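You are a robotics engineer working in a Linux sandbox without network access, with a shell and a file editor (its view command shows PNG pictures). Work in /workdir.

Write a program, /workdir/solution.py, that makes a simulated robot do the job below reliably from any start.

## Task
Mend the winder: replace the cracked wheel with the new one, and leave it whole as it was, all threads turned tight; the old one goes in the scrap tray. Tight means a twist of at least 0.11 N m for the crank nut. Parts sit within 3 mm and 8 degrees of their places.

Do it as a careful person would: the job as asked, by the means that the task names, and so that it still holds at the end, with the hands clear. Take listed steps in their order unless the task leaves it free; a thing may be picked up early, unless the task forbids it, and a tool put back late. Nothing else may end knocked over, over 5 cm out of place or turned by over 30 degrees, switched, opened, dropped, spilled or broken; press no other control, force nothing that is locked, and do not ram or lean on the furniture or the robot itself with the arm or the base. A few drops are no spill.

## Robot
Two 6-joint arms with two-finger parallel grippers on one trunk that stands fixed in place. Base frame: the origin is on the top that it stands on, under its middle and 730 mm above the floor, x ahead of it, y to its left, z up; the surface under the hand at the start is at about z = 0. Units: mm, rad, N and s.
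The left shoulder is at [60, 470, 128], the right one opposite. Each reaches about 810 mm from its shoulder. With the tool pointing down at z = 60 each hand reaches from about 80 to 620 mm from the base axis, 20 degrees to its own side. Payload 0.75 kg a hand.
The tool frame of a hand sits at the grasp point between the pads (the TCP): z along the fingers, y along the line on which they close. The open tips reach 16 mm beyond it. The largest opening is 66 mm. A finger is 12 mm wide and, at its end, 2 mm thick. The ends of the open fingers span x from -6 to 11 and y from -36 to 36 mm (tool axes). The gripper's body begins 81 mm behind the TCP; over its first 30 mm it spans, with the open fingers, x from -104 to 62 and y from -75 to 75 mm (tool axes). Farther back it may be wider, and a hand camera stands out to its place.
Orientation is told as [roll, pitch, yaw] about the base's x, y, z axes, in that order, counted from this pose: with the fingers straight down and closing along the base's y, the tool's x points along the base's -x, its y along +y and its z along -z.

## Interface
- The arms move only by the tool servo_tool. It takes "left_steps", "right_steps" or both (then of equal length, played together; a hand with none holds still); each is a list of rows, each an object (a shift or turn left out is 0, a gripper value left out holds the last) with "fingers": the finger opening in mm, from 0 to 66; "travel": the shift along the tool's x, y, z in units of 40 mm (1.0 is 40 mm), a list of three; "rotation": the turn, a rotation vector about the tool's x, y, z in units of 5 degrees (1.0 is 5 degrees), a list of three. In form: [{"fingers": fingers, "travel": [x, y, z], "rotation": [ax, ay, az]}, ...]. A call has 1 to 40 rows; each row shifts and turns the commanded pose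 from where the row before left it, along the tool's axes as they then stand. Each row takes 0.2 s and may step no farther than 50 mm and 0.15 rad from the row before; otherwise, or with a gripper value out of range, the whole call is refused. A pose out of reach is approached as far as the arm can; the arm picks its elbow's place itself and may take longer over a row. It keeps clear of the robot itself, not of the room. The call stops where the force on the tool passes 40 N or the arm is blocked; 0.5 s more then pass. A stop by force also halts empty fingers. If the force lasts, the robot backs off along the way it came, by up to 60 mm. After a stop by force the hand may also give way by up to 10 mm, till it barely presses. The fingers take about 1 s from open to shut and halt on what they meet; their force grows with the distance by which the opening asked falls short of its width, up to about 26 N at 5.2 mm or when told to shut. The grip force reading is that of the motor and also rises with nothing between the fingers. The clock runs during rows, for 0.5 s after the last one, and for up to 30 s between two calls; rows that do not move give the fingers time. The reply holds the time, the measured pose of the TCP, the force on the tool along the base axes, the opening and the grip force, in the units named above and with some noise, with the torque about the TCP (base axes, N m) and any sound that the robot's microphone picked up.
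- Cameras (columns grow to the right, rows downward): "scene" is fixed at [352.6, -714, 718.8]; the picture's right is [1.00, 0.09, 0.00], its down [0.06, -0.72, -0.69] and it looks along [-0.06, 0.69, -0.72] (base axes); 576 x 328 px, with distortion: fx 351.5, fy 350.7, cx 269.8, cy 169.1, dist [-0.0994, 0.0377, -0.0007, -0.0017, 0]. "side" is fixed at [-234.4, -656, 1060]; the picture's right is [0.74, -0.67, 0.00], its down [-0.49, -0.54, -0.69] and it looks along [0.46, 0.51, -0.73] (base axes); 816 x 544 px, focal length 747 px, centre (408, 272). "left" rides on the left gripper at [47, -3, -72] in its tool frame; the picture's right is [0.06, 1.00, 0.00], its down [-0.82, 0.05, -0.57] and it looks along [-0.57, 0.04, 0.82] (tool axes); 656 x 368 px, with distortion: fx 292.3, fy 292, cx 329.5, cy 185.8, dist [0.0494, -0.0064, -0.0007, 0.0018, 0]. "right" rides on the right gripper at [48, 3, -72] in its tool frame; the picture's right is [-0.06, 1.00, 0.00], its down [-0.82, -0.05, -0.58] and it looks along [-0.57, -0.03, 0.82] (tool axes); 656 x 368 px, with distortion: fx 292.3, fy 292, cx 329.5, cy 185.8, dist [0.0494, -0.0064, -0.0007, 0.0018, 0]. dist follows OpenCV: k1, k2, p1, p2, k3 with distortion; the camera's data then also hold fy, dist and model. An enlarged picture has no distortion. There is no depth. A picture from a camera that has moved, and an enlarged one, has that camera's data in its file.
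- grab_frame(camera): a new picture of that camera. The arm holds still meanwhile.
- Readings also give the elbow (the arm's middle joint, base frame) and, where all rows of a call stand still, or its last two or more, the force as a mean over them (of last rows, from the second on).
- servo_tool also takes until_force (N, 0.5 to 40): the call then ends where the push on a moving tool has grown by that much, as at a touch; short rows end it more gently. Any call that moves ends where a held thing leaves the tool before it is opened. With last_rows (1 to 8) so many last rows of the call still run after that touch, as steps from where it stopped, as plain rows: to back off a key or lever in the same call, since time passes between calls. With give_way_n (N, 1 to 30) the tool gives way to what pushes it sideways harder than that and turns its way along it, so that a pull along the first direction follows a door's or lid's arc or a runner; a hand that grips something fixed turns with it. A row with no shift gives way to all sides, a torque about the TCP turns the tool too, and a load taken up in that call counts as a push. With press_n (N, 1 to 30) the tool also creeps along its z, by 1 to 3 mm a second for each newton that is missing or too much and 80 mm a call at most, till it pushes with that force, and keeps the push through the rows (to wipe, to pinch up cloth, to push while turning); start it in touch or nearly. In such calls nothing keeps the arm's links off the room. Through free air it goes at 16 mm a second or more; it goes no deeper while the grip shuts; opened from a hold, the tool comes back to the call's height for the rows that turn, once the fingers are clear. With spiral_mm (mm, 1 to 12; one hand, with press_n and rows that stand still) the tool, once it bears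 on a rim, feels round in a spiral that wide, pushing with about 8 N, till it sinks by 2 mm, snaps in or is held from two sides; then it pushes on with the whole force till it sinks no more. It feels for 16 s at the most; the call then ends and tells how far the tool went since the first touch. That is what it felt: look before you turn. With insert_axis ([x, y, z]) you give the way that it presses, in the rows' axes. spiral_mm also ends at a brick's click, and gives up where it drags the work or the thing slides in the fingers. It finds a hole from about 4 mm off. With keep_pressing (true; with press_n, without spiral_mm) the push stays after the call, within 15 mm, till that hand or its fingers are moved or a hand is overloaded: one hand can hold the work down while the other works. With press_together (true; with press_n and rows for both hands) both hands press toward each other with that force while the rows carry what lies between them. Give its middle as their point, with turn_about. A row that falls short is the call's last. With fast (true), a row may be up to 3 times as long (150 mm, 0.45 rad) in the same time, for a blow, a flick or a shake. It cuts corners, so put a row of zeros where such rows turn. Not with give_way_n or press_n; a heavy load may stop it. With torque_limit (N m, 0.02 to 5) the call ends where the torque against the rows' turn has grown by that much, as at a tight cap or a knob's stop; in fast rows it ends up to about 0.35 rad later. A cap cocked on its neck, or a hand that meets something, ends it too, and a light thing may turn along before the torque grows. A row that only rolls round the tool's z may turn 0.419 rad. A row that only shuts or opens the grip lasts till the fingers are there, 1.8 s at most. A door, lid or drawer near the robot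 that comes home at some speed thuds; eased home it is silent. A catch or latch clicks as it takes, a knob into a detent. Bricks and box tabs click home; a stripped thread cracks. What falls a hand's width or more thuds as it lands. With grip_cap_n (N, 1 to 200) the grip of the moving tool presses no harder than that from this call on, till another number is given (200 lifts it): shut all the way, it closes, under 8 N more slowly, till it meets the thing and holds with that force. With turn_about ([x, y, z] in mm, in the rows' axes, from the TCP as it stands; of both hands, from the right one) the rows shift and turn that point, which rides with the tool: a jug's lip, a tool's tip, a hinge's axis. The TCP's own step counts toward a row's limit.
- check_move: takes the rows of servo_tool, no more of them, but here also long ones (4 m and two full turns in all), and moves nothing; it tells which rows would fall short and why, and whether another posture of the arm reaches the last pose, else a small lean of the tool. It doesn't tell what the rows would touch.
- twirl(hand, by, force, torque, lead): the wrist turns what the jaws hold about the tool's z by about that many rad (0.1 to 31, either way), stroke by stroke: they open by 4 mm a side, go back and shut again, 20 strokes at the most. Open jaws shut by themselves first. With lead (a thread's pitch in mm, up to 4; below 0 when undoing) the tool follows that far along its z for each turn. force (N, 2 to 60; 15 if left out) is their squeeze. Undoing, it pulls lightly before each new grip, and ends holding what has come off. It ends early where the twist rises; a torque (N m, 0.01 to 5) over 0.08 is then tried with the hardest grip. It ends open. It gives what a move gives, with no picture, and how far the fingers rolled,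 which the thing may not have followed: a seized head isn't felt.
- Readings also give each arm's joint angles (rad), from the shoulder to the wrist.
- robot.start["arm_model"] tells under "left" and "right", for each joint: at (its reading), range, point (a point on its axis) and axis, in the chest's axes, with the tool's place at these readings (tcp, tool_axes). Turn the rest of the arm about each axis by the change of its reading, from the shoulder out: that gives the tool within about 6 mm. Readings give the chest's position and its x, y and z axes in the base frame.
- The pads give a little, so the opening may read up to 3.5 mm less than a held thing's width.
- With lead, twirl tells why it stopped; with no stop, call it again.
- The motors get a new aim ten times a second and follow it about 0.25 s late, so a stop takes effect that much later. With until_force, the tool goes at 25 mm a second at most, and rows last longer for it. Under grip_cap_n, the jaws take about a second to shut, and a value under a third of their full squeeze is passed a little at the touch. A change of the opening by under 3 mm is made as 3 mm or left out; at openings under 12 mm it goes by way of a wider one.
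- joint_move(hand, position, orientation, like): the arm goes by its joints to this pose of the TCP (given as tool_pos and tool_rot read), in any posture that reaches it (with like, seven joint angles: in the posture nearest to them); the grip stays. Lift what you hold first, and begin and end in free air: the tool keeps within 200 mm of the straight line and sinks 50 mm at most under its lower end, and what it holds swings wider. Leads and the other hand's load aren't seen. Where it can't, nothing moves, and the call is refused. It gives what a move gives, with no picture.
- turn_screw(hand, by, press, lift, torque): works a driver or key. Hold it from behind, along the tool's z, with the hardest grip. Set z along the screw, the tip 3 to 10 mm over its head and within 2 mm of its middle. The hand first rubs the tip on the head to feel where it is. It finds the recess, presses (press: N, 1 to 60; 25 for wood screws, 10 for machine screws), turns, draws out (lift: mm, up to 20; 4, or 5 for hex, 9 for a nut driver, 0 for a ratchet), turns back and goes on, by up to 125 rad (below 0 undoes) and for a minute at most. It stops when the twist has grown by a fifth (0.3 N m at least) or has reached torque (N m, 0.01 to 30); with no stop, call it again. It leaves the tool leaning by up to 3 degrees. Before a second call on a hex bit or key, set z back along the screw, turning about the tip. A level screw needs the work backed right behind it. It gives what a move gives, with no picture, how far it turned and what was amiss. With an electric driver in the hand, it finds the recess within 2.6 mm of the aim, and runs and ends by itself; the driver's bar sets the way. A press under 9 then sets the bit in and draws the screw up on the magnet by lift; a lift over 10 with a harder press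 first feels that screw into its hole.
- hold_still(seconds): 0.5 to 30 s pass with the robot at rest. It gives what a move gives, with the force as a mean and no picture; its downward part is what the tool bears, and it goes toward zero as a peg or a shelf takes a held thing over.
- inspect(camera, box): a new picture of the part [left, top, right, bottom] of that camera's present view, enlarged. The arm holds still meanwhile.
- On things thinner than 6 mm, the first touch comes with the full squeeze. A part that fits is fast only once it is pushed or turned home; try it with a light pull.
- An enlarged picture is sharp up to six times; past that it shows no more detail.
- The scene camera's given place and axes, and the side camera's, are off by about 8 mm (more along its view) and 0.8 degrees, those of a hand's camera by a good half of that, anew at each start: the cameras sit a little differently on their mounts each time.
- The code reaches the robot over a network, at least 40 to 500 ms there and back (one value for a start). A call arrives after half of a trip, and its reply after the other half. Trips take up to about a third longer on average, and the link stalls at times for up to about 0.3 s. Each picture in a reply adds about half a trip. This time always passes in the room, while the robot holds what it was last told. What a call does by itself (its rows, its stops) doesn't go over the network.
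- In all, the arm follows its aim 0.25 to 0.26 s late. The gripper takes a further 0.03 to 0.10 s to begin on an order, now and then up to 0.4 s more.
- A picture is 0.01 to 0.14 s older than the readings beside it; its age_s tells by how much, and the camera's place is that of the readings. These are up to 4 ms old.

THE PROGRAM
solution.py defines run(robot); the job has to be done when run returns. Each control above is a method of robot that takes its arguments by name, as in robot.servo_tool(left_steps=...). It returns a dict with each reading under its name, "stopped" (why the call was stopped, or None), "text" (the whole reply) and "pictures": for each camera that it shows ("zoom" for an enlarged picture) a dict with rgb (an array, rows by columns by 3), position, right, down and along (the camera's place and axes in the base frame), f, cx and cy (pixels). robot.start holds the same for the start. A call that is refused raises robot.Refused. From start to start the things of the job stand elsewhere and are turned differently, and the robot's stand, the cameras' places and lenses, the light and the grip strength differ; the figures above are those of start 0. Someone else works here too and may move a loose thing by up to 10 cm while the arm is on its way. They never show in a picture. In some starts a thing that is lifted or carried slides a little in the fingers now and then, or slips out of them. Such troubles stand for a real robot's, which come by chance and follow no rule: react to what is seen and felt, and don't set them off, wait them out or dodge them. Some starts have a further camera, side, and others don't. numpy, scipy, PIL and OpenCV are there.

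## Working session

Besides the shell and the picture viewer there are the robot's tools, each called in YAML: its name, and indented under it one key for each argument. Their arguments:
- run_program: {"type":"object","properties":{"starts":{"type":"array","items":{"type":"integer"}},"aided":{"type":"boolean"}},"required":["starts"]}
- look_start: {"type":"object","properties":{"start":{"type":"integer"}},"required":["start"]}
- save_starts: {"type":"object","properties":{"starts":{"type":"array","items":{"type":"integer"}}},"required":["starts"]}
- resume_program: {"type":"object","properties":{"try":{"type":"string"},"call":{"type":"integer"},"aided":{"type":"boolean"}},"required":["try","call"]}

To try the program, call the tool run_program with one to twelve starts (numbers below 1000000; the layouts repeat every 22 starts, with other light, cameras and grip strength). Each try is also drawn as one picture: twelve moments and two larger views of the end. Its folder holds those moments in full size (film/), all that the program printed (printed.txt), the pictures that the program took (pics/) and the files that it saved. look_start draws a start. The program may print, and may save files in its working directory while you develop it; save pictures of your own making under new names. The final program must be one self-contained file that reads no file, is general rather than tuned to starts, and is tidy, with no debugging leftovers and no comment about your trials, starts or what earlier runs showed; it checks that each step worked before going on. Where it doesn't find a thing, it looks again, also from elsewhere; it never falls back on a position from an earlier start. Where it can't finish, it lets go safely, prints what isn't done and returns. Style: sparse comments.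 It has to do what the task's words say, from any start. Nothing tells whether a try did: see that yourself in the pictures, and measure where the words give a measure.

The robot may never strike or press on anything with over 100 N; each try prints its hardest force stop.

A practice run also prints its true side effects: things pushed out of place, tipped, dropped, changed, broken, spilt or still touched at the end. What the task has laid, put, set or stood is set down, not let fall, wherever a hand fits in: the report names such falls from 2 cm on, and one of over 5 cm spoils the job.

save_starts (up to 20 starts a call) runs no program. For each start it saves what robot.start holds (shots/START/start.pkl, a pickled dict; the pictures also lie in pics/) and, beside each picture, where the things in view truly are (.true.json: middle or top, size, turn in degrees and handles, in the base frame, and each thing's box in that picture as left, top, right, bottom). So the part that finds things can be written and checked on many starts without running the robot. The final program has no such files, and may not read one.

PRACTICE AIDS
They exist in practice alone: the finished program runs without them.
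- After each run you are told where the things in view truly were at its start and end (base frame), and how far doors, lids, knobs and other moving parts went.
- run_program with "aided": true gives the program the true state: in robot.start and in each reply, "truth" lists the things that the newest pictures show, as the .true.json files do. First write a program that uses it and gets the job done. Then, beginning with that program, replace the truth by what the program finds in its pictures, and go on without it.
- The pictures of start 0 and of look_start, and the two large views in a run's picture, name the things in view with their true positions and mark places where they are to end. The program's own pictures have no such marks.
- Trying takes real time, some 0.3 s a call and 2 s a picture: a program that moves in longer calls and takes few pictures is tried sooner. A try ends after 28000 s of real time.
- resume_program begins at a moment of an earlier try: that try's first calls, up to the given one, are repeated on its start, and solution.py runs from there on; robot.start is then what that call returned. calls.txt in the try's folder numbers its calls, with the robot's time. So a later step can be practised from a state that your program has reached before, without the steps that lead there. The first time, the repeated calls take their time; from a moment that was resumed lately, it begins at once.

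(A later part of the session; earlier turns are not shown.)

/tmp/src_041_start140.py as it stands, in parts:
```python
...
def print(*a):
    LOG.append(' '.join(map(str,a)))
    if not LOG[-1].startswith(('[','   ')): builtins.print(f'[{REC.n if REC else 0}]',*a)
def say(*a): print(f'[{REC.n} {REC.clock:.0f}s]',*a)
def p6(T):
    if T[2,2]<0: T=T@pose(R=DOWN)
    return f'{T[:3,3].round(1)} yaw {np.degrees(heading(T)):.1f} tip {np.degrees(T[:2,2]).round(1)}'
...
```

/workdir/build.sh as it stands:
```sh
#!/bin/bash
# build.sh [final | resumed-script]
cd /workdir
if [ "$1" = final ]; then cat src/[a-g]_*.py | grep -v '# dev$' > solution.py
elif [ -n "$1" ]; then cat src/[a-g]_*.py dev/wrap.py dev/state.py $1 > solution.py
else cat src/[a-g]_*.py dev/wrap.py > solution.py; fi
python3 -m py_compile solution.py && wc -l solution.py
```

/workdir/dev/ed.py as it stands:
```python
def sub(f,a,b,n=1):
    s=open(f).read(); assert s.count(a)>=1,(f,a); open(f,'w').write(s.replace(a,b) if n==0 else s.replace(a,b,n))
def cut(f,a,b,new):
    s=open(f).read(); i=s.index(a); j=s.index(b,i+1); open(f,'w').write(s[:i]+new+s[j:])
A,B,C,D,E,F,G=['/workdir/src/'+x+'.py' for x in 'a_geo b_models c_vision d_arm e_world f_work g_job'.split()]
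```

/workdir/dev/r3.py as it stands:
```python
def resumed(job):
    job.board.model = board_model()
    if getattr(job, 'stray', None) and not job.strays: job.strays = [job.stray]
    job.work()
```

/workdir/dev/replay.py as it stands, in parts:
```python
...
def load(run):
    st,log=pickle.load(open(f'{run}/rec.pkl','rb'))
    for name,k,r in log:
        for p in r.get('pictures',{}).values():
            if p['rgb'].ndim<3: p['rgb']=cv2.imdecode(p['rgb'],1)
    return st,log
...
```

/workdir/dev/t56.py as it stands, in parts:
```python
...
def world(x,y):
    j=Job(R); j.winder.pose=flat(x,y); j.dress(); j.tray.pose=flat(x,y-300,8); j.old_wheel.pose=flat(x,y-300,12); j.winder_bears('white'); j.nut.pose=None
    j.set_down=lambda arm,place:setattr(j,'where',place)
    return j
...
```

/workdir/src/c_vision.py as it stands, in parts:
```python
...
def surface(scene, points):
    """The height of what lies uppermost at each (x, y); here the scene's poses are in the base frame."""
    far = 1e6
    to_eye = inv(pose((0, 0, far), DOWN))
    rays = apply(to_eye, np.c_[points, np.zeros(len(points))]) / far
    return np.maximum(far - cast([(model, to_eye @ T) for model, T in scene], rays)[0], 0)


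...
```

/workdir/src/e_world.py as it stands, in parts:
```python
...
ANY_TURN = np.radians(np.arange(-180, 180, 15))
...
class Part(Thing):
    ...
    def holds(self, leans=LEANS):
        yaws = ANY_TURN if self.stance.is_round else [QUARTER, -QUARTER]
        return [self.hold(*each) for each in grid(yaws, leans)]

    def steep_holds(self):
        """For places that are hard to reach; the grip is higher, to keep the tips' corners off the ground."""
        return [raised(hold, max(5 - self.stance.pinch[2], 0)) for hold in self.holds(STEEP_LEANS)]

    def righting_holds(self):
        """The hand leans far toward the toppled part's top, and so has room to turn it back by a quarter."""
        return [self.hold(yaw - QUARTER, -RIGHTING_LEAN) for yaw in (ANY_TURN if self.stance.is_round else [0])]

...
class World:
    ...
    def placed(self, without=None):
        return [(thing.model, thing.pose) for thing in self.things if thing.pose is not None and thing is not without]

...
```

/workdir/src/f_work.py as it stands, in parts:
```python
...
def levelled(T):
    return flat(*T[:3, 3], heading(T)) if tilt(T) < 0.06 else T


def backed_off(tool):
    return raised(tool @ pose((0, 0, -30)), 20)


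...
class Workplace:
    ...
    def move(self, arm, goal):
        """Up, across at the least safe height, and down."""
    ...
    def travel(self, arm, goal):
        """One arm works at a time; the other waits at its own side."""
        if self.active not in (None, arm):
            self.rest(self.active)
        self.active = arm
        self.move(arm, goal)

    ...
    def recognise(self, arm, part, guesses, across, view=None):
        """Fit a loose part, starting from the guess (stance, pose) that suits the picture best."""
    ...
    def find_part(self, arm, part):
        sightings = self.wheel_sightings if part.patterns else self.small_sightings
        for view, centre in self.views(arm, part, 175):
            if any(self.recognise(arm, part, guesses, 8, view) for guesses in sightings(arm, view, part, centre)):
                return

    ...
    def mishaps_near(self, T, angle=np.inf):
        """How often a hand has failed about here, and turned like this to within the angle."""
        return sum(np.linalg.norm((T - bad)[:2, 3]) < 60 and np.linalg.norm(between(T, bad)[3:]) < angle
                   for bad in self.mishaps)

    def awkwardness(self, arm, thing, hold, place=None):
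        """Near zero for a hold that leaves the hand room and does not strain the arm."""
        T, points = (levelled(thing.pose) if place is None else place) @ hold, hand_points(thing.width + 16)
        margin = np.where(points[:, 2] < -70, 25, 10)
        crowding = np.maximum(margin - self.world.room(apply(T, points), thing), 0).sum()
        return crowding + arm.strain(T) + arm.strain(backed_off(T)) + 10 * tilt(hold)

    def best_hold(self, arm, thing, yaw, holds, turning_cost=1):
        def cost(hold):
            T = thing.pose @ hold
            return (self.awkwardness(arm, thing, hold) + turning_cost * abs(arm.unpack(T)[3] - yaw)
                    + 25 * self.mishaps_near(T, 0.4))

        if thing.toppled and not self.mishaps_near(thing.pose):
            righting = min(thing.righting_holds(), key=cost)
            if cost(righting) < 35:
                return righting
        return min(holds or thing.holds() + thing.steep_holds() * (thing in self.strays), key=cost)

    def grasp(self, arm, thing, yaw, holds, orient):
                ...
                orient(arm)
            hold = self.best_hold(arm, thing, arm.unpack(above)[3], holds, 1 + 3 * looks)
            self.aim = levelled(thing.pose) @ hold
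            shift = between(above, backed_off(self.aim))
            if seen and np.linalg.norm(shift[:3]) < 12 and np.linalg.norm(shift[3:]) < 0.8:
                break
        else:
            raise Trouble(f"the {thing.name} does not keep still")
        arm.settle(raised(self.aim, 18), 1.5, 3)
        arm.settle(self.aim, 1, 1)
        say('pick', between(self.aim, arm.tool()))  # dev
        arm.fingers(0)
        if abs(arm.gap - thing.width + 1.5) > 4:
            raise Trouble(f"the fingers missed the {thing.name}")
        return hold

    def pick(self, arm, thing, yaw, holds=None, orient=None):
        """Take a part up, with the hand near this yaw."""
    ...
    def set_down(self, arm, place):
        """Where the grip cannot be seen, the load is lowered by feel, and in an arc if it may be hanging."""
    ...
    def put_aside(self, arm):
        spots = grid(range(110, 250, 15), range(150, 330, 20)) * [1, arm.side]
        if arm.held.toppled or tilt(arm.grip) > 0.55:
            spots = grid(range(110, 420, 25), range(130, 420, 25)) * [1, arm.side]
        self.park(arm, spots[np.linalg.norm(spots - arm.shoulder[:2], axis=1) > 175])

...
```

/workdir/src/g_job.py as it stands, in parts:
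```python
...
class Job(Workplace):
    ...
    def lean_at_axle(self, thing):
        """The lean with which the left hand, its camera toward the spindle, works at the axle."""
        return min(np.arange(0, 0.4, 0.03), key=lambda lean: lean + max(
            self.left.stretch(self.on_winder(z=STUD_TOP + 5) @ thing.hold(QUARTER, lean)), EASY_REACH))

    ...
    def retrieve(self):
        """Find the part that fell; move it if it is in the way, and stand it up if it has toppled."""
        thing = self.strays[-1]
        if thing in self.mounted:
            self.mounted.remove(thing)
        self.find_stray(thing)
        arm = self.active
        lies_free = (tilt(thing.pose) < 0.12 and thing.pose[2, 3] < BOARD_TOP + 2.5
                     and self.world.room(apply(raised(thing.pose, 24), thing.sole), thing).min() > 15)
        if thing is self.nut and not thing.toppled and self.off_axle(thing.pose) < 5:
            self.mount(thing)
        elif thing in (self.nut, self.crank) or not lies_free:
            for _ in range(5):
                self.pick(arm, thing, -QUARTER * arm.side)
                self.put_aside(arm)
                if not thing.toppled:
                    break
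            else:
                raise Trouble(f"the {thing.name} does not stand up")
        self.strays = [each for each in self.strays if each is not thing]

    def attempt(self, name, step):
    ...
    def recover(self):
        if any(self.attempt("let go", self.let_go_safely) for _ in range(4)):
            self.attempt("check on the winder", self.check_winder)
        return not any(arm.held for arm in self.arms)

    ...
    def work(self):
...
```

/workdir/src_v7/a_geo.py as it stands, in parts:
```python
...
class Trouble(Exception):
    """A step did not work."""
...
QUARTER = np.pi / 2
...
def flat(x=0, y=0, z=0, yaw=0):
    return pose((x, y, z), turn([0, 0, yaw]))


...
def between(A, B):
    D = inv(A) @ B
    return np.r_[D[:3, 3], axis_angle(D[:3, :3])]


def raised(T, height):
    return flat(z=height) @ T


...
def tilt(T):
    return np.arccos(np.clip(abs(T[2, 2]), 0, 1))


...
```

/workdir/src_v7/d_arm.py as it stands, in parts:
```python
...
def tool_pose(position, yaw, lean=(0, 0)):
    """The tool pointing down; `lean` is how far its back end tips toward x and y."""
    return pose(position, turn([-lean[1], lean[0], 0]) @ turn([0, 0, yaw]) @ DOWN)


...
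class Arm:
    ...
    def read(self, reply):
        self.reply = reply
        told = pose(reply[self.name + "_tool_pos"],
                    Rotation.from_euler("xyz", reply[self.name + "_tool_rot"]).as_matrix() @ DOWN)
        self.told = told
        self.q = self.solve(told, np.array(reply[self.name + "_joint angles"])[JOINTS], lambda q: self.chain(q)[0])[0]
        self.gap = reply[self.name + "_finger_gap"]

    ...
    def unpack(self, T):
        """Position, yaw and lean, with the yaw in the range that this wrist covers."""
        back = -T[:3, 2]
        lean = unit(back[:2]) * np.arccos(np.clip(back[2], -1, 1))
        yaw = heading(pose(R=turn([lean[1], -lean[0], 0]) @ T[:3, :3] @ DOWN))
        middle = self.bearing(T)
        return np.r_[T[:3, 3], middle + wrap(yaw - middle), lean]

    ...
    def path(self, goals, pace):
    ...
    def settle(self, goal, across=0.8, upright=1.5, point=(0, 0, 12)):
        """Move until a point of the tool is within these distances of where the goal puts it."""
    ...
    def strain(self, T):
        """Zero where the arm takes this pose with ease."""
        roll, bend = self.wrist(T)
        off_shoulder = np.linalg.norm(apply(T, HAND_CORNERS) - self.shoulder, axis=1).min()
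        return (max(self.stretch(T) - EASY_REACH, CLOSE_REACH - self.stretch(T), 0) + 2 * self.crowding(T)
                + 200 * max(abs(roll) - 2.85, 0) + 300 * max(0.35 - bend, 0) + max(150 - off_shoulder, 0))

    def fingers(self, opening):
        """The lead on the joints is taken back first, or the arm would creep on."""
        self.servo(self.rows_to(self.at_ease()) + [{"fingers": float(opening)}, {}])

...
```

```bash
cd /workdir && cat > /tmp/e.py <<'EOF'
exec(open('/workdir/dev/ed.py').read())
sub(F,'''        return crowding + arm.strain(T) + arm.strain(backed_off(T)) + 10 * tilt(hold)
''','''        return crowding + arm.strain(T) + arm.strain(backed_off(T)) + 10 * tilt(hold) + 25 * self.mishaps_near(T, 0.4)
''')
cut(F,'''    def best_hold(''','''        arm.settle(raised(self.aim, 18)''','''    def take_aim(self, arm, thing, yaw, holds, turning_cost=1):
        """Choose the hold. A loose part that suits none of the given ones has to be moved first."""
        def cost(hold):
            return self.awkwardness(arm, thing, hold) + turning_cost * abs(arm.unpack(thing.pose @ hold)[3] - yaw)

        is_stray = thing in self.strays
        hold = min(thing.righting_holds(), key=cost) if thing.toppled and not self.mishaps_near(thing.pose) else None
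        if hold is None or cost(hold) > 35:
            hold = min(holds or thing.holds() + thing.steep_holds() * is_stray, key=cost)
        self.aim = levelled(thing.pose) @ hold
        say('aim', thing.name, round(self.awkwardness(arm, thing, hold)), p6(self.aim))  # dev
        if holds and thing not in self.mounted and (thing.toppled or self.awkwardness(arm, thing, hold) > 45):
            self.strays.append(thing)
            raise Trouble(f"the {thing.name} lies awkwardly")
        return hold

    def grasp(self, arm, thing, yaw, holds, orient):
        """Look at the part again and again until it is right under the hand, and shut the fingers on it."""
        self.take_aim(arm, thing, yaw, holds)
        for looks in range(5):
            above = backed_off(self.aim)
            arm.fingers(thing.width + 16)
            self.travel(arm, above)
            seen = self.recognise(arm, thing, [(thing.toppled, thing.pose)], 4)
            if not seen:
                self.find_part(arm, thing)
            elif orient:
                orient(arm)
            hold = self.take_aim(arm, thing, arm.unpack(above)[3], holds, 1 + 3 * looks)
            shift = between(above, backed_off(self.aim))
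            if seen and np.linalg.norm(shift[:3]) < 12 and np.linalg.norm(shift[3:]) < 0.8:
                break
        else:
            raise Trouble(f"the {thing.name} does not keep still")
''')
sub(F,'''        is_stray = thing in self.strays
''','')
sub(F,"thing.steep_holds() * is_stray","thing.steep_holds() * (thing in self.strays)")
sub(G,'''        elif thing in (self.nut, self.crank) or not lies_free:
''','''        elif thing in (self.nut, self.crank) or not lies_free or self.mishaps_near(thing.pose):
''')
EOF
python3 /tmp/e.py; grep -n "best_hold" src/*; grep -n "self.pick(" src/*; python3 dev/mkstate.py runs/052_start227 265 && ./build.sh dev/r3.py
```

```text
src/g_job.py:157:        self.pick(arm, nut, yaw, nut.holds([0]))
src/g_job.py:278:        self.pick(arm, crank, QUARTER, [hold])
src/g_job.py:288:            self.pick(self.left, wheel, QUARTER if wheel in self.mounted else -QUARTER)
src/g_job.py:295:        self.pick(self.right, wheel, 0)
src/g_job.py:355:        self.pick(arm, wheel, QUARTER / 2, [wheel.hold(k * QUARTER, lean) for k in range(4)], self.square_up)
src/g_job.py:373:        self.pick(arm, crank, QUARTER, [crank.hold(QUARTER, self.lean_at_axle(crank))])
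src/g_job.py:435:                self.pick(arm, thing, -QUARTER * arm.side)
state at 265 ['left', 'right', 'board', 'winder', 'tray', 'nut', 'crank', 'old_wheel', 'new_wheel', 'mounted', 'active', 'strays', 'bad_spots', 'nut_arm', 'calibrated', 'scrapped', 'tight', 'straight', 'stray']
2191 solution.py
```

```bash
cd /workdir && cat > /tmp/e.py <<'EOF'
exec(open('/workdir/dev/ed.py').read())
sub(F,"if holds and thing not in self.mounted and (thing.toppled or self.awkwardness(arm, thing, hold) > 45):","if holds and (thing.toppled or (thing not in self.mounted and self.awkwardness(arm, thing, hold) > 45)):")
EOF
python3 /tmp/e.py; ./build.sh dev/r3.py
```

```text
2191 solution.py
```

resume_program:
  try: "052_start227"
  call: 265

```text
start 227: the program ran to its end; ended at 778 s after 163 calls; force stops 0; side effects: none; picture: runs/055_start227/film.png
truly, at the start (base frame, mm): new wheel middle [268.0, 235.0, 27.0], turned 80.0 degrees; crank middle [322.0, 62.0, 84.0], turned 90.0 degrees; crank nut middle [322.0, 40.0, 76.0], turned -90.0 degrees; cracked wheel middle [322.0, 40.0, 49.0], turned -90.0 degrees; scrap tray top [322.0, -260.0, 12.0], turned -90.0 degrees; winder base middle [322.0, -10.0, 87.0], turned -90.0 degrees; parts board middle [322.0, -10.0, 4.0], turned -90.0 degrees; scrap tray middle [322.0, -260.0, 23.0], turned -90.0 degrees; winder leaflet middle [579.0, 42.0, 133.0], turned -93.0 degrees
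truly, at the end (base frame, mm): new wheel middle [321.0, 41.0, 49.0], turned 179.0 degrees; crank middle [321.0, 64.0, 84.0], turned 89.0 degrees; crank nut middle [321.0, 41.0, 76.0], turned -136.0 degrees; cracked wheel middle [325.0, -257.0, 31.0], turned -88.0 degrees; scrap tray top [322.0, -260.0, 12.0], turned -90.0 degrees; scrap tray middle [322.0, -260.0, 23.0], turned -90.0 degrees; winder base middle [321.0, -9.0, 87.0], turned -90.0 degrees; parts board middle [322.0, -10.0, 4.0], turned -90.0 degrees
[428] The winder is mended.
```

```bash
cd /workdir && grep "pick\|=====\|set down\|crank \[\|aim" runs/055_start227/log.txt | cut -c1-170 | head -24; sed -n 258,270p runs/052_start227/calls.txt; sed -n 258,270p runs/055_start227/calls.txt
```

```text
[265 0s] ===== get back the part that fell
[268 534s]     crank [129.  136.9  -0.2] yaw -45.8 tip [-0. -0.] | tool [177.4 165.6 171.6] yaw -90.1 tip [ 0.3 -0.1]
[268 534s] aim crank 2 [135.  142.8  17.9] yaw -135.8 tip [6.1 6. ]
[271 540s]     crank [128.4 136.3  -0.2] yaw -45.6 tip [-0.1 -0. ] | tool [140.2 143.3  67.5] yaw -135.4 tip [5.8 6.3]
[271 540s] aim crank 2 [134.4 142.2  18. ] yaw -135.6 tip [6.1 6. ]
[277 548s] pick [-0.76  0.17 -0.09  0.01  0.    0.  ]
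[283 558s] set down [139.8 148.9  -0.1] yaw -45.9 tip [0.1 0.1] -1.5 -0.1 11.8
[285 562s] ===== fit the crank
[288 570s] aim crank 0 [146.9 155.8  18. ] yaw 44.1 tip [0. 0.]
[291 574s]     crank [140.6 149.8  -0. ] yaw -45.8 tip [-0.  0.] | tool [146.5 154.1  69.4] yaw 43.8 tip [0.2 0.7]
[291 574s] aim crank 0 [147.7 156.8  18. ] yaw 44.2 tip [0. 0.]
[297 582s] pick [ 0.08  0.45 -0.15 -0.   -0.01  0.01]
[316 606s]     crank [319.   34.4  59.2] yaw -1.2 tip [-0.5  3.5] | tool [319.2  44.9 120.7] yaw 88.5 tip [ 0.1 -0.3]
[316 606s] ===== start the nut on its thread
[316 606s] aim nut 0 [261.7 405.3  19.5] yaw -79.8 tip [0. 0.]
[327 623s] aim nut 13 [222.5 154.2  27.5] yaw -108.6 tip [0. 0.]
[330 632s] aim nut 12 [222.1 153.   27.7] yaw -108.6 tip [0. 0.]
[335 638s] pick [ 0.71 -0.08  0.94  0.01  0.01  0.  ]
[361 672s] ===== tighten the nut
[422 768s] ===== set the crank as it stood
[426 773s]     crank [318.8  35.5  57.6] yaw -0.2 tip [0.1 0.1] | tool [299.3  33.7 179.2] yaw -0.4 tip [0.2 0.1]
[426 773s] ===== bring the hands to rest
258 515.9 s servo_tool
259 516.7 s joint_move
260 517.7 s servo_tool
261 519.7 s servo_tool
262 525.4 s servo_tool
263 525.5 s grab_frame
264 527.1 s inspect
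265 529.6 s servo_tool
266 529.7 s grab_frame
267 531.2 s inspect
268 533.0 s servo_tool
269 538.7 s servo_tool
270 539.0 s inspect
258 515.9 s servo_tool
259 516.7 s joint_move
260 520.8 s servo_tool
261 522.8 s servo_tool
262 528.5 s servo_tool
263 528.6 s grab_frame
264 530.3 s inspect
265 532.7 s servo_tool
266 534.2 s servo_tool
267 534.3 s grab_frame
268 535.8 s inspect
269 537.4 s servo_tool
270 540.0 s servo_tool
```

```bash
cd /workdir && grep "=====\|set down" runs/051_start212/log.txt | cut -c1-120; cat > dev/r5.py <<'EOF'
def place(job, arm, thing, x, y, yaws):
    z = surface(job.world.placed(thing), np.array([[x, y]]))[0]
    opts = [(h, flat(x, y, z, yaw)) for h in thing.holds() + thing.steep_holds() for yaw in yaws]
    hold, T = min(opts, key=lambda o: job.awkwardness(arm, thing, o[0], o[1]) + job.awkwardness(arm, thing, o[0]) / 2)
    say('PLACE', thing.name, p6(T), job.awkwardness(arm, thing, hold, T), job.awkwardness(arm, thing, hold))
    before = thing.pose
    job.pick(arm, thing, 0, [hold])
    job.set_down(arm, T)
    job.move(arm, tool_pose((250, 200, 170), -QUARTER))
    thing.pose = before

def fetch(job, arm, thing, holds):
    for _ in range(6):
        if job.strays:
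            ok = job.attempt('retrieve', job.retrieve)
        else:
            ok = job.attempt('pick', lambda: (job.pick(arm, thing, QUARTER, holds), job.put_aside(arm)))
            if ok:
                return print('FETCHED', thing.name)
        if not ok:
            job.recover()
    print('FAILED', thing.name)

def resumed(job):
    arm, crank, nut = job.left, job.crank, job.nut
    for thing, x, y, yaws in TESTS(job):
        if not job.attempt('place', lambda: place(job, arm, thing, x, y, yaws)):
            job.recover()
            continue
        fetch(job, arm, thing, [crank.hold(QUARTER, job.lean_at_axle(crank))] if thing is crank else nut.holds([0]))
    job.work()

def TESTS(job):
    c, n = job.crank, job.nut
    return [(c, 66, 62, [-0.66]), (c, 110, 85, [2.0]), (n, 75, 75, ANY_TURN[::3]), (c, 60, 170, [-1.2]), (n, 90, 330, ANY_TURN[::3])]
EOF
```

```text
[0 0s] ===== find the winder
[10 20s] ===== take the nut off
[63 132s] set down [230.5 150.4   0.7] yaw 67.9 tip [-0.1  0. ] -1.5 0.7 6.1
[65 135s] ===== take the crank off
[80 166s] set down [201.1 249.7   0.1] yaw -14.4 tip [-0.   0.1] -1.5 0.1 9.5
[82 170s] ===== take the cracked wheel off
[94 194s] set down [196.9  18.8  -0. ] yaw -44.6 tip [-0.2  0.1] -1.5 -0.0 7.9
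[109 225s] ===== put the cracked wheel in the tray
[118 240s] set down [ 376.5 -156.4   11.6] yaw 0.3 tip [0.1 0.4] -1.5 -0.4 4.7
[121 244s] ===== fit the new wheel
[152 300s] ===== fit the crank
[176 336s] ===== start the nut on its thread
[208 389s] ===== tighten the nut
[275 504s] ===== set the crank as it stood
[279 509s] ===== bring the hands to rest
```

```bash
cd /workdir && python3 dev/mkstate.py runs/051_start212 152 && ./build.sh dev/r5.py
```

```text
state at 152 ['left', 'right', 'board', 'winder', 'tray', 'nut', 'crank', 'old_wheel', 'new_wheel', 'mounted', 'active', 'stray', 'bad_spots', 'nut_arm', 'calibrated', 'scrapped', 'tight', 'straight']
2222 solution.py
```

resume_program:
  try: "051_start212"
  call: 152

```text
start 212: the program ran to its end; ended at 897 s after 301 calls; force stops 0; side effects: none; picture: runs/056_start212/film.png
truly, at the start (base frame, mm): new wheel middle [334.0, 318.0, 27.0], turned 135.0 degrees; crank middle [372.0, 162.0, 84.0], turned 90.0 degrees; crank nut middle [372.0, 140.0, 76.0], turned -90.0 degrees; cracked wheel middle [372.0, 140.0, 49.0], turned -90.0 degrees; scrap tray top [372.0, -160.0, 12.0], turned -90.0 degrees; winder base middle [372.0, 90.0, 87.0], turned -90.0 degrees; parts board middle [372.0, 90.0, 4.0], turned -90.0 degrees; scrap tray middle [372.0, -160.0, 23.0], turned -90.0 degrees; winder leaflet middle [604.0, 135.0, 133.0], turned -88.0 degrees
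truly, at the end (base frame, mm): new wheel middle [373.0, 140.0, 49.0], turned 179.0 degrees; crank middle [373.0, 163.0, 84.0], turned 89.0 degrees; crank nut middle [372.0, 140.0, 76.0], turned -63.0 degrees; cracked wheel middle [376.0, -160.0, 31.0], turned -132.0 degrees; scrap tray top [372.0, -160.0, 12.0], turned -90.0 degrees; thread reel middle [277.0, -490.0, 21.0], turned -90.0 degrees; scrap tray middle [372.0, -160.0, 23.0], turned -90.0 degrees; parts board middle [372.0, 90.0, 4.0], turned -90.0 degrees; winder base middle [372.0, 90.0, 87.0], turned -90.0 degrees
[162] Could not place at this go: the crank slipped out of the fingers.
[164] Could not place at this go: the crank lies awkwardly.
[175] Could not place at this go: the nut slipped out of the fingers.
[289] FETCHED crank
[311] Could not pick at this go: the nut lies awkwardly.
[341] FETCHED nut
[453] The winder is mended.
```

```bash
cd /workdir && grep "pick\|=====\|set down\|crank \[\|nut \[\|aim\|PLACE\|FETCH\|Could\|servo" runs/056_start212/log.txt | cut -c1-170 | head -120
```

```text
[152 0s] ===== place
[152 0s] PLACE crank [66. 62.  0.] yaw -37.8 tip [0. 0.] 19.384732431251848 11.593439490416216
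[152 0s] aim crank 12 [204.9 264.6  19.3] yaw -104.4 tip [ 8.  31.3]
[155 310s]     crank [201.1 249.2  -0.2] yaw -13.7 tip [-0. -0.] | tool [209.8 282.5  64.6] yaw -104.1 tip [ 7.5 31.4]
[155 310s] aim crank 13 [204.7 264.1  19.2] yaw -103.7 tip [ 7.7 31.4]
[159 317s] pick [ 0.22  0.16  0.17 -0.    0.   -0.  ]
   [162] servo_tool > stopped in row 16 (left hand): the held thing left the tool; the commanded pose is now the measured one heard: thud | stopped in row 16 (left hand):
Could not place at this go: the crank slipped out of the fingers.
[162 325s] ===== let go
[164 327s] ===== check on the winder
[164 327s] ===== place
[164 327s] PLACE crank [110.  85.   0.] yaw 114.6 tip [0. 0.] 3.000000000000001 620.6841546818582
[164 327s] aim crank 621 [66.7 67.6 17.9] yaw 52.5 tip [-10.3 -13.4]
Could not place at this go: the crank lies awkwardly.
[164 327s] ===== let go
[166 330s] ===== check on the winder
[166 330s] ===== place
[166 330s] PLACE nut [75. 75. 10.] yaw -135.0 tip [ 0. -0.] 11.684824731444582 11.764144735186818
[166 330s] aim nut 12 [227.1 142.   18.2] yaw -112.1 tip [-12.1 -30. ]
[169 340s]     nut [229.9 150.    0.2] yaw 67.9 tip [0. 0.] | tool [222.5 124.8  61.4] yaw -111.8 tip [-11.8 -29.8]
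[169 340s] aim nut 13 [226.5 141.6  18.4] yaw -112.1 tip [-12.1 -30. ]
[172 346s] pick [ 0.57 -0.47 -0.67 -0.01 -0.01 -0.  ]
   [175] servo_tool > stopped in row 5 (left hand): the held thing left the tool; the commanded pose is now the measured one stopped in row 5 (left hand): the held thing 
Could not place at this go: the nut slipped out of the fingers.
[175 352s] ===== let go
[177 354s] ===== check on the winder
[177 354s] ===== place
[177 354s] PLACE crank [ 60. 170.   0.] yaw -68.8 tip [0. 0.] 6.0 22.63499725994819
[177 354s] aim crank 23 [73.  75.8 19.3] yaw -127.5 tip [19.7 25.6]
[180 359s]     crank [67.2 62.7 -0.4] yaw -34.0 tip [0. 0.] | tool [84.3 88.8 65.5] yaw -128.2 tip [19.8 25.6]
[180 359s] aim crank 35 [75.8 75.4 18.9] yaw -124.0 tip [18.1 26.8]
[182 364s] pick [-0.52 -0.69  0.36  0.   -0.    0.  ]
[187 375s] set down [ 60.3 170.4  16.1] yaw -68.8 tip [-0.3  0.1] 16.0 16.1 0.3
[188 376s] set down [ 60.8 170.2  12.9] yaw -68.9 tip [-0.2  0.1] 12.5 12.9 1.0
[189 377s] set down [ 60.8 170.3   8.7] yaw -68.8 tip [-0.3  0.1] 9.0 8.7 2.2
[190 379s] set down [ 59.4 171.4   4.4] yaw -68.6 tip [-0.1 -0.2] 5.5 4.4 0.6
[191 380s] set down [ 59.9 169.4   2.9] yaw -68.4 tip [-0.1  0.3] 2.0 2.9 0.5
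[192 381s] set down [ 60.8 167.    0.8] yaw -68.1 tip [-0.1  0.5] -1.5 0.8 3.8
[195 389s] ===== retrieve
[199 392s]     nut [206.9  99.2   0.2] yaw 115.7 tip [0. 0.] | tool [220.1 180.3 173.3] yaw -90.0 tip [ 0.1 -0.3]
[199 392s] aim nut 0 [206.6  94.7  19.2] yaw -94.3 tip [0. 0.]
[202 399s]     nut [207.1  98.8   0.1] yaw 115.7 tip [-0. -0.] | tool [206.5  93.8  69.5] yaw -93.9 tip [ 0.1 -0.1]
[202 399s] aim nut 0 [206.8  94.3  19.1] yaw -94.3 tip [0. 0.]
[206 406s] pick [-0.83 -0.56  0.13  0.01  0.01  0.  ]
[212 423s] set down [134.3 229.6   0.6] yaw 25.5 tip [0.  0.1] -1.5 0.6 11.1
[214 426s] aim nut 16 [141.3 229.   17.8] yaw 175.5 tip [44.7 -3.5]
[217 431s]     nut [133.8 228.9   0.2] yaw 25.5 tip [ 0. -0.] | tool [166.6 227.9  53.2] yaw 175.1 tip [44.6 -3.7]
[217 431s] aim nut 14 [140.7 228.4  18. ] yaw 175.5 tip [44.7 -3.5]
[219 435s] pick [-0.53 -0.58  0.22 -0.    0.    0.  ]
[224 452s] set down [334.3 280.   22.7] yaw -64.3 tip [0.2 0.1] 16.0 14.7 0.2
[225 453s] set down [334.8 279.3  20.3] yaw -64.1 tip [-0.   0.3] 12.5 12.3 0.3
[226 454s] set down [334.9 279.9  16.1] yaw -64.0 tip [0.  0.1] 9.0 8.1 1.2
[227 456s] set down [335.  280.1  13.3] yaw -64.1 tip [-0.1  0.1] 5.5 5.3 1.1
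[228 457s] set down [335.2 279.5   9.9] yaw -64.1 tip [-0.2  0.3] 2.0 1.9 2.1
[229 458s] set down [335.4 279.9   6.7] yaw -63.9 tip [-0.2 -0. ] -1.5 -1.3 1.4
[231 462s] aim nut 12 [341.6 282.9  32.1] yaw -153.9 tip [40.3 19.7]
[234 468s]     nut [336.2 279.4   7.9] yaw -63.7 tip [0. 0.] | tool [362.7 294.1  67.8] yaw -153.7 tip [40.4 19.2]
[234 468s] aim nut 13 [342.5 282.5  32. ] yaw -153.7 tip [40.2 19.9]
[238 475s] pick [-0.33  0.11  0.08 -0.    0.    0.  ]
[243 491s] set down [235.3 280.6  15.2] yaw -33.5 tip [-0. -0.] 16.0 15.2 -0.3
[244 493s] set down [234.9 279.8  11.8] yaw -33.3 tip [ 0. -0.] 12.5 11.8 0.2
[245 494s] set down [235.3 279.3   8.8] yaw -33.3 tip [-0.2  0.3] 9.0 8.8 -0.1
[246 495s] set down [235.  279.3   5.4] yaw -33.5 tip [-0.   0.2] 5.5 5.4 0.6
[247 497s] set down [235.3 279.7   1.7] yaw -33.4 tip [-0.1 -0.1] 2.0 1.7 1.4
[248 498s] set down [235.7 279.7  -0. ] yaw -33.4 tip [-0.1 -0.2] -1.5 -0.0 6.5
[250 502s] ===== retrieve
[256 509s]     crank [ 59.9 162.8  -0.2] yaw -70.7 tip [ 0. -0.] | tool [136.6 190.8 176.9] yaw -89.6 tip [-0.2  0.1]
[256 509s] aim crank 5 [ 72.3 167.1  17.1] yaw -160.7 tip [23.5  8.2]
[259 517s]     crank [ 59.8 164.4   0.1] yaw -69.3 tip [ 0. -0.] | tool [ 84.9 173.4  61.4] yaw -161.0 tip [23.4  8. ]
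[259 517s] aim crank 5 [ 72.1 169.1  17.4] yaw -159.3 tip [23.3  8.8]
[268 530s] pick [ 0.1   0.91 -1.63 -0.02  0.01  0.  ]
[274 544s] set down [198.4 149.1   0.3] yaw -39.2 tip [0.3 0.2] -1.5 0.3 8.3
[276 547s] ===== pick
[276 547s] aim crank 0 [204.7 156.8  18. ] yaw 50.8 tip [0. 0.]
[279 556s]     crank [198.6 148.7  -0.2] yaw -38.8 tip [-0. -0.] | tool [203.4 157.3  68.4] yaw 50.9 tip [0.3 0.3]
[279 556s] aim crank 0 [204.9 156.4  17.8] yaw 51.2 tip [0. 0.]
[281 560s] pick [ 0.31  0.08  0.64 -0.    0.   -0.  ]
[287 571s] set down [199.9 149.4   0.6] yaw -38.7 tip [-0.1  0.2] -1.5 0.6 13.1
FETCHED crank
[289 575s] ===== place
[289 575s] PLACE nut [ 90. 330.   0.] yaw 90.0 tip [0. 0.] 3.000000000000001 3.000000000000001
[289 575s] aim nut 3 [231.  280.   18.8] yaw 176.6 tip [-16.9   1. ]
[293 591s]     nut [235.2 280.    0.5] yaw -33.5 tip [-0.  0.] | tool [222.1 280.7  66.6] yaw 176.7 tip [-16.9   1.3]
[293 591s] aim nut 3 [230.4 280.2  19.3] yaw 176.5 tip [-16.9   1. ]
[295 596s] pick [ 0.04  0.38 -0.97 -0.   -0.   -0.01]
[301 610s] set down [ 90.  329.5  -0. ] yaw 90.0 tip [-0.2  0.2] -1.5 -0.0 13.5
[304 616s] ===== pick
[304 616s] aim nut 0 [235.7 279.7  19.5] yaw 56.6 tip [0. 0.]
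[311 633s]     nut [ 88.8 328.4   0.1] yaw -132.8 tip [-0. -0.] | tool [235.4 315.2 178.1] yaw -90.0 tip [-0.4  0.1]
[311 633s] aim nut 85 [ 88.8 328.4  19.6] yaw -72.8 tip [0. 0.]
Could not pick at this go: the nut lies awkwardly.
[311 633s] ===== let go
[312 637s] ===== check on the winder
[312 637s] ===== retrieve
[315 639s]     nut [ 89.5 329.5   0.2] yaw -49.2 tip [ 0. -0.] | tool [ 89.6 366.9 177.1] yaw -89.9 tip [-0.3  1. ]
[315 639s] aim nut 3 [ 92.6 325.9  19. ] yaw -49.2 tip [ 11.1 -12.8]
[318 648s]     nut [ 89.3 330.    0.9] yaw -49.2 tip [ 0. -0.] | tool [ 98.2 317.3  65.3] yaw -49.5 tip [ 10.9 -12.8]
[318 648s] aim nut 3 [ 92.4 326.4  19.7] yaw -49.2 tip [ 11.1 -12.8]
[320 653s] pick [-0.62 -0.43  0.19 -0.    0.01 -0.  ]
[326 668s] set down [229.4 269.8  -0.5] yaw -34.0 tip [ 0.3 -0.3] -1.5 -0.5 11.4
[328 672s] ===== pick
[328 672s] aim nut 0 [229.4 269.8  19.5] yaw 86.0 tip [0. 0.]
[331 678s]     nut [229.3 269.6  -0.2] yaw -34.0 tip [-0.  0.] | tool [229.7 270.   70.2] yaw 85.6 tip [-0. -0.]
[331 678s] aim nut 0 [229.3 269.6  19.3] yaw 86.0 tip [0. 0.]
[333 683s] pick [ 0.68  0.51  0.14 -0.    0.01 -0.  ]
[339 694s] set down [229.9 269.7   0.3] yaw -48.8 tip [0.1 0.3] -1.5 0.3 9.0
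FETCHED nut
[341 698s] ===== fit the crank
[344 701s] aim crank 0 [206.2 157.2  18. ] yaw 51.3 tip [0. 0.]
[347 706s]     crank [200.2 150.1  -0.6] yaw -38.3 tip [-0.  0.] | tool [206.9 156.6  69.2] yaw 51.0 tip [-0.1  0.4]
[347 706s] aim crank 0 [206.4 157.9  17.4] yaw 51.7 tip [0. 0.]
[350 712s] pick [ 0.08 -0.82  0.36 -0.   -0.    0.  ]
[366 736s]     crank [376.7 146.   56.4] yaw -0.5 tip [-0.4  1.7] | tool [377.9 157.8 122.4] yaw 89.3 tip [ 1. -1.]
[366 736s] ===== start the nut on its thread
[366 736s] aim nut 0 [229.9 269.7  19.5] yaw -93.8 tip [0. 0.]
[369 746s]     nut [230.7 269.8   0. ] yaw -48.8 tip [ 0. -0.] | tool [232.  268.4  71.4] yaw -94.1 tip [-0.4  0.5]
[369 746s] aim nut 0 [230.7 269.8  19.5] yaw -93.8 tip [0. 0.]
[371 750s] pick [-0.37  0.73 -0.61 -0.   -0.   -0.  ]
[386 776s] ===== tighten the nut
[388 780s]     nut [376.7 145.4  74.1] yaw 0.4 tip [-0.  0.] | tool [377.7 145.   94.9] yaw 97.7 tip [ 0.  -0.2]
```

```bash
cd /workdir && cat > /tmp/q.py <<'EOF'
import sys; sys.path.insert(0,'dev')
from replay import *
st,log=load('runs/056_start212')
n=152
for name,k,r in log:
    if 'refused' in r: continue
    n+=1
    if 159<=n<=163 or 172<=n<=176 or 182<=n<=187 or 206<=n<=209: print(n,name,len(k.get('left_steps',[])),r.get('clock'),r.get('left_tool_pos'),r.get('left_tool_rot'),r.get('left_finger_gap'),r.get('left_grasp_force'),r.get('left_force'),str(r.get('stopped'))[:20])
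EOF
python3 /tmp/q.py; python3 - <<'EOF'
import glob,re,collections,os
d=collections.defaultdict(list)
for f in sorted(glob.glob('/workdir/runs/0[3-9]*/log.txt')):
    t=open(f).read(); s=int(f.split('start')[1].split('/')[0])
    n=len(re.findall('Could.*slipped out',t)); p=len(re.findall(r'\] pick ',t))+1
    if n: print(f[14:-8],'slips',n,'picks',p, [ (int(m.group(1)),m.group(2)) for m in re.finditer(r'\[(\d+)\] servo_tool > stopped in row (\d+)',t)])
EOF
```

```text
159 servo_tool 2 317.0 [206.1, 260.9, 22.4] [-0.01, -0.625, -1.77] 48.1 0.0 [1.2, -0.5, -0.1] None
160 servo_tool 3 318.8 [206.8, 260.4, 22.7] [-0.009, -0.627, -1.768] 30.9 32.7 [-0.7, 0.7, -0.5] None
161 servo_tool 6 320.8 [207.8, 259.2, 46.3] [-0.002, -0.632, -1.772] 30.9 33.0 [0.4, -0.2, -2.5] None
162 servo_tool 19 324.8 [69.5, 74.8, 122.2] [-0.044, -0.625, -2.181] 0.0 23.1 [-0.3, 0.9, 0.2] stopped in row 16 (l
163 joint_move 0 325.8 [67.7, 76.0, 121.6] [-0.045, -0.62, -2.189] 0.0 23.4 [-0.4, 0.7, -1.2] None
172 servo_tool 4 345.5 [218.7, 144.3, 18.8] [-0.04, 0.574, -1.956] 42.0 0.0 [0.8, 0.3, 1.2] None
173 servo_tool 3 347.3 [218.6, 144.4, 18.8] [-0.038, 0.574, -1.953] 23.2 32.8 [0.6, -0.3, 0.5] None
174 servo_tool 6 349.3 [219.1, 143.1, 38.1] [-0.04, 0.576, -1.956] 23.2 32.9 [0.4, 0.3, -2.4] None
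175 servo_tool 34 351.6 [210.6, 140.0, 96.5] [0.036, 0.511, -1.777] 0.0 25.8 [-0.2, 1.6, 0.2] stopped in row 5 (le
176 joint_move 0 352.6 [210.7, 140.4, 96.9] [0.036, 0.513, -1.775] 0.0 25.6 [-0.5, 1.1, 0.1] None
182 servo_tool 4 363.5 [75.3, 73.8, 22.0] [-0.028, -0.625, -2.117] 48.4 0.1 [0.6, -1.0, 1.5] None
183 servo_tool 3 365.2 [75.7, 73.8, 21.8] [-0.028, -0.623, -2.115] 30.9 33.4 [0.4, 0.3, -0.3] None
184 servo_tool 6 367.3 [75.3, 73.6, 43.4] [-0.026, -0.621, -2.115] 30.9 32.9 [0.8, 0.7, -3.4] None
185 servo_tool 15 371.1 [71.6, 170.4, 83.4] [0.0, -0.635, -2.746] 30.8 33.3 [-0.3, -0.2, 1.0] None
186 servo_tool 6 373.1 [71.5, 173.3, 44.0] [-0.009, -0.632, -2.744] 30.8 33.0 [-0.4, -0.5, 1.1] None
187 servo_tool 3 374.6 [72.1, 171.9, 39.7] [0.005, -0.632, -2.742] 30.8 33.0 [-0.4, -0.2, 0.3] None
206 servo_tool 2 406.0 [201.3, 93.9, 20.0] [-0.044, -0.005, -1.62] 41.9 0.1 [-0.2, 0.2, 0.2] None
207 servo_tool 3 407.8 [201.5, 93.3, 20.1] [-0.044, -0.008, -1.618] 23.1 32.6 [0.9, -1.9, 1.4] None
208 servo_tool 6 409.8 [201.3, 93.6, 38.8] [-0.045, -0.003, -1.621] 23.1 32.5 [-0.2, -1.0, -2.2] None
209 servo_tool 21 418.6 [124.0, 229.6, 54.3] [0.005, -0.035, 3.091] 23.1 32.6 [0.3, -1.6, 1.2] None
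041_start143 slips 1 picks 8 [(100, '8')]
041_start145 slips 1 picks 9 [(177, '5')]
041_start148 slips 2 picks 9 [(108, '5'), (219, '5')]
043_start153 slips 1 picks 9 [(87, '9')]
043_start158 slips 1 picks 8 [(64, '9')]
044_start164 slips 1 picks 9 [(81, '8')]
046_start179 slips 1 picks 9 [(100, '10')]
047_start189 slips 1 picks 9 [(91, '9')]
047_start195 slips 1 picks 8 [(142, '6')]
047_start197 slips 2 picks 10 [(55, '4'), (101, '12')]
048_start199 slips 1 picks 13 [(205, '11'), (226, '7'), (267, '4'), (326, '16'), (335, '16'), (397, '34')]
048_start235 slips 3 picks 9 [(93, '18'), (108, '13'), (245, '6')]
050_start207 slips 1 picks 9 [(78, '7')]
050_start259 slips 1 picks 8 [(88, '1')]
050_start264 slips 2 picks 10 [(178, '8'), (207, '5')]
051_start214 slips 1 picks 2 [(69, '4')]
051_start216 slips 1 picks 7 [(83, '11')]
051_start218 slips 1 picks 8 [(67, '6')]
051_start219 slips 2 picks 9 [(138, '7'), (154, '9')]
051_start227 slips 1 picks 1 [(63, '7')]
052_start227 slips 2 picks 9 [(99, '9'), (258, '9')]
054_start214 slips 1 picks 10 [(219, '11')]
056_start212 slips 2 picks 14 [(162, '16'), (175, '5')]
```

```bash
cd /workdir && ./build.sh && rm -rf src_v8 && cp -r src src_v8
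```

```text
2186 solution.py
```

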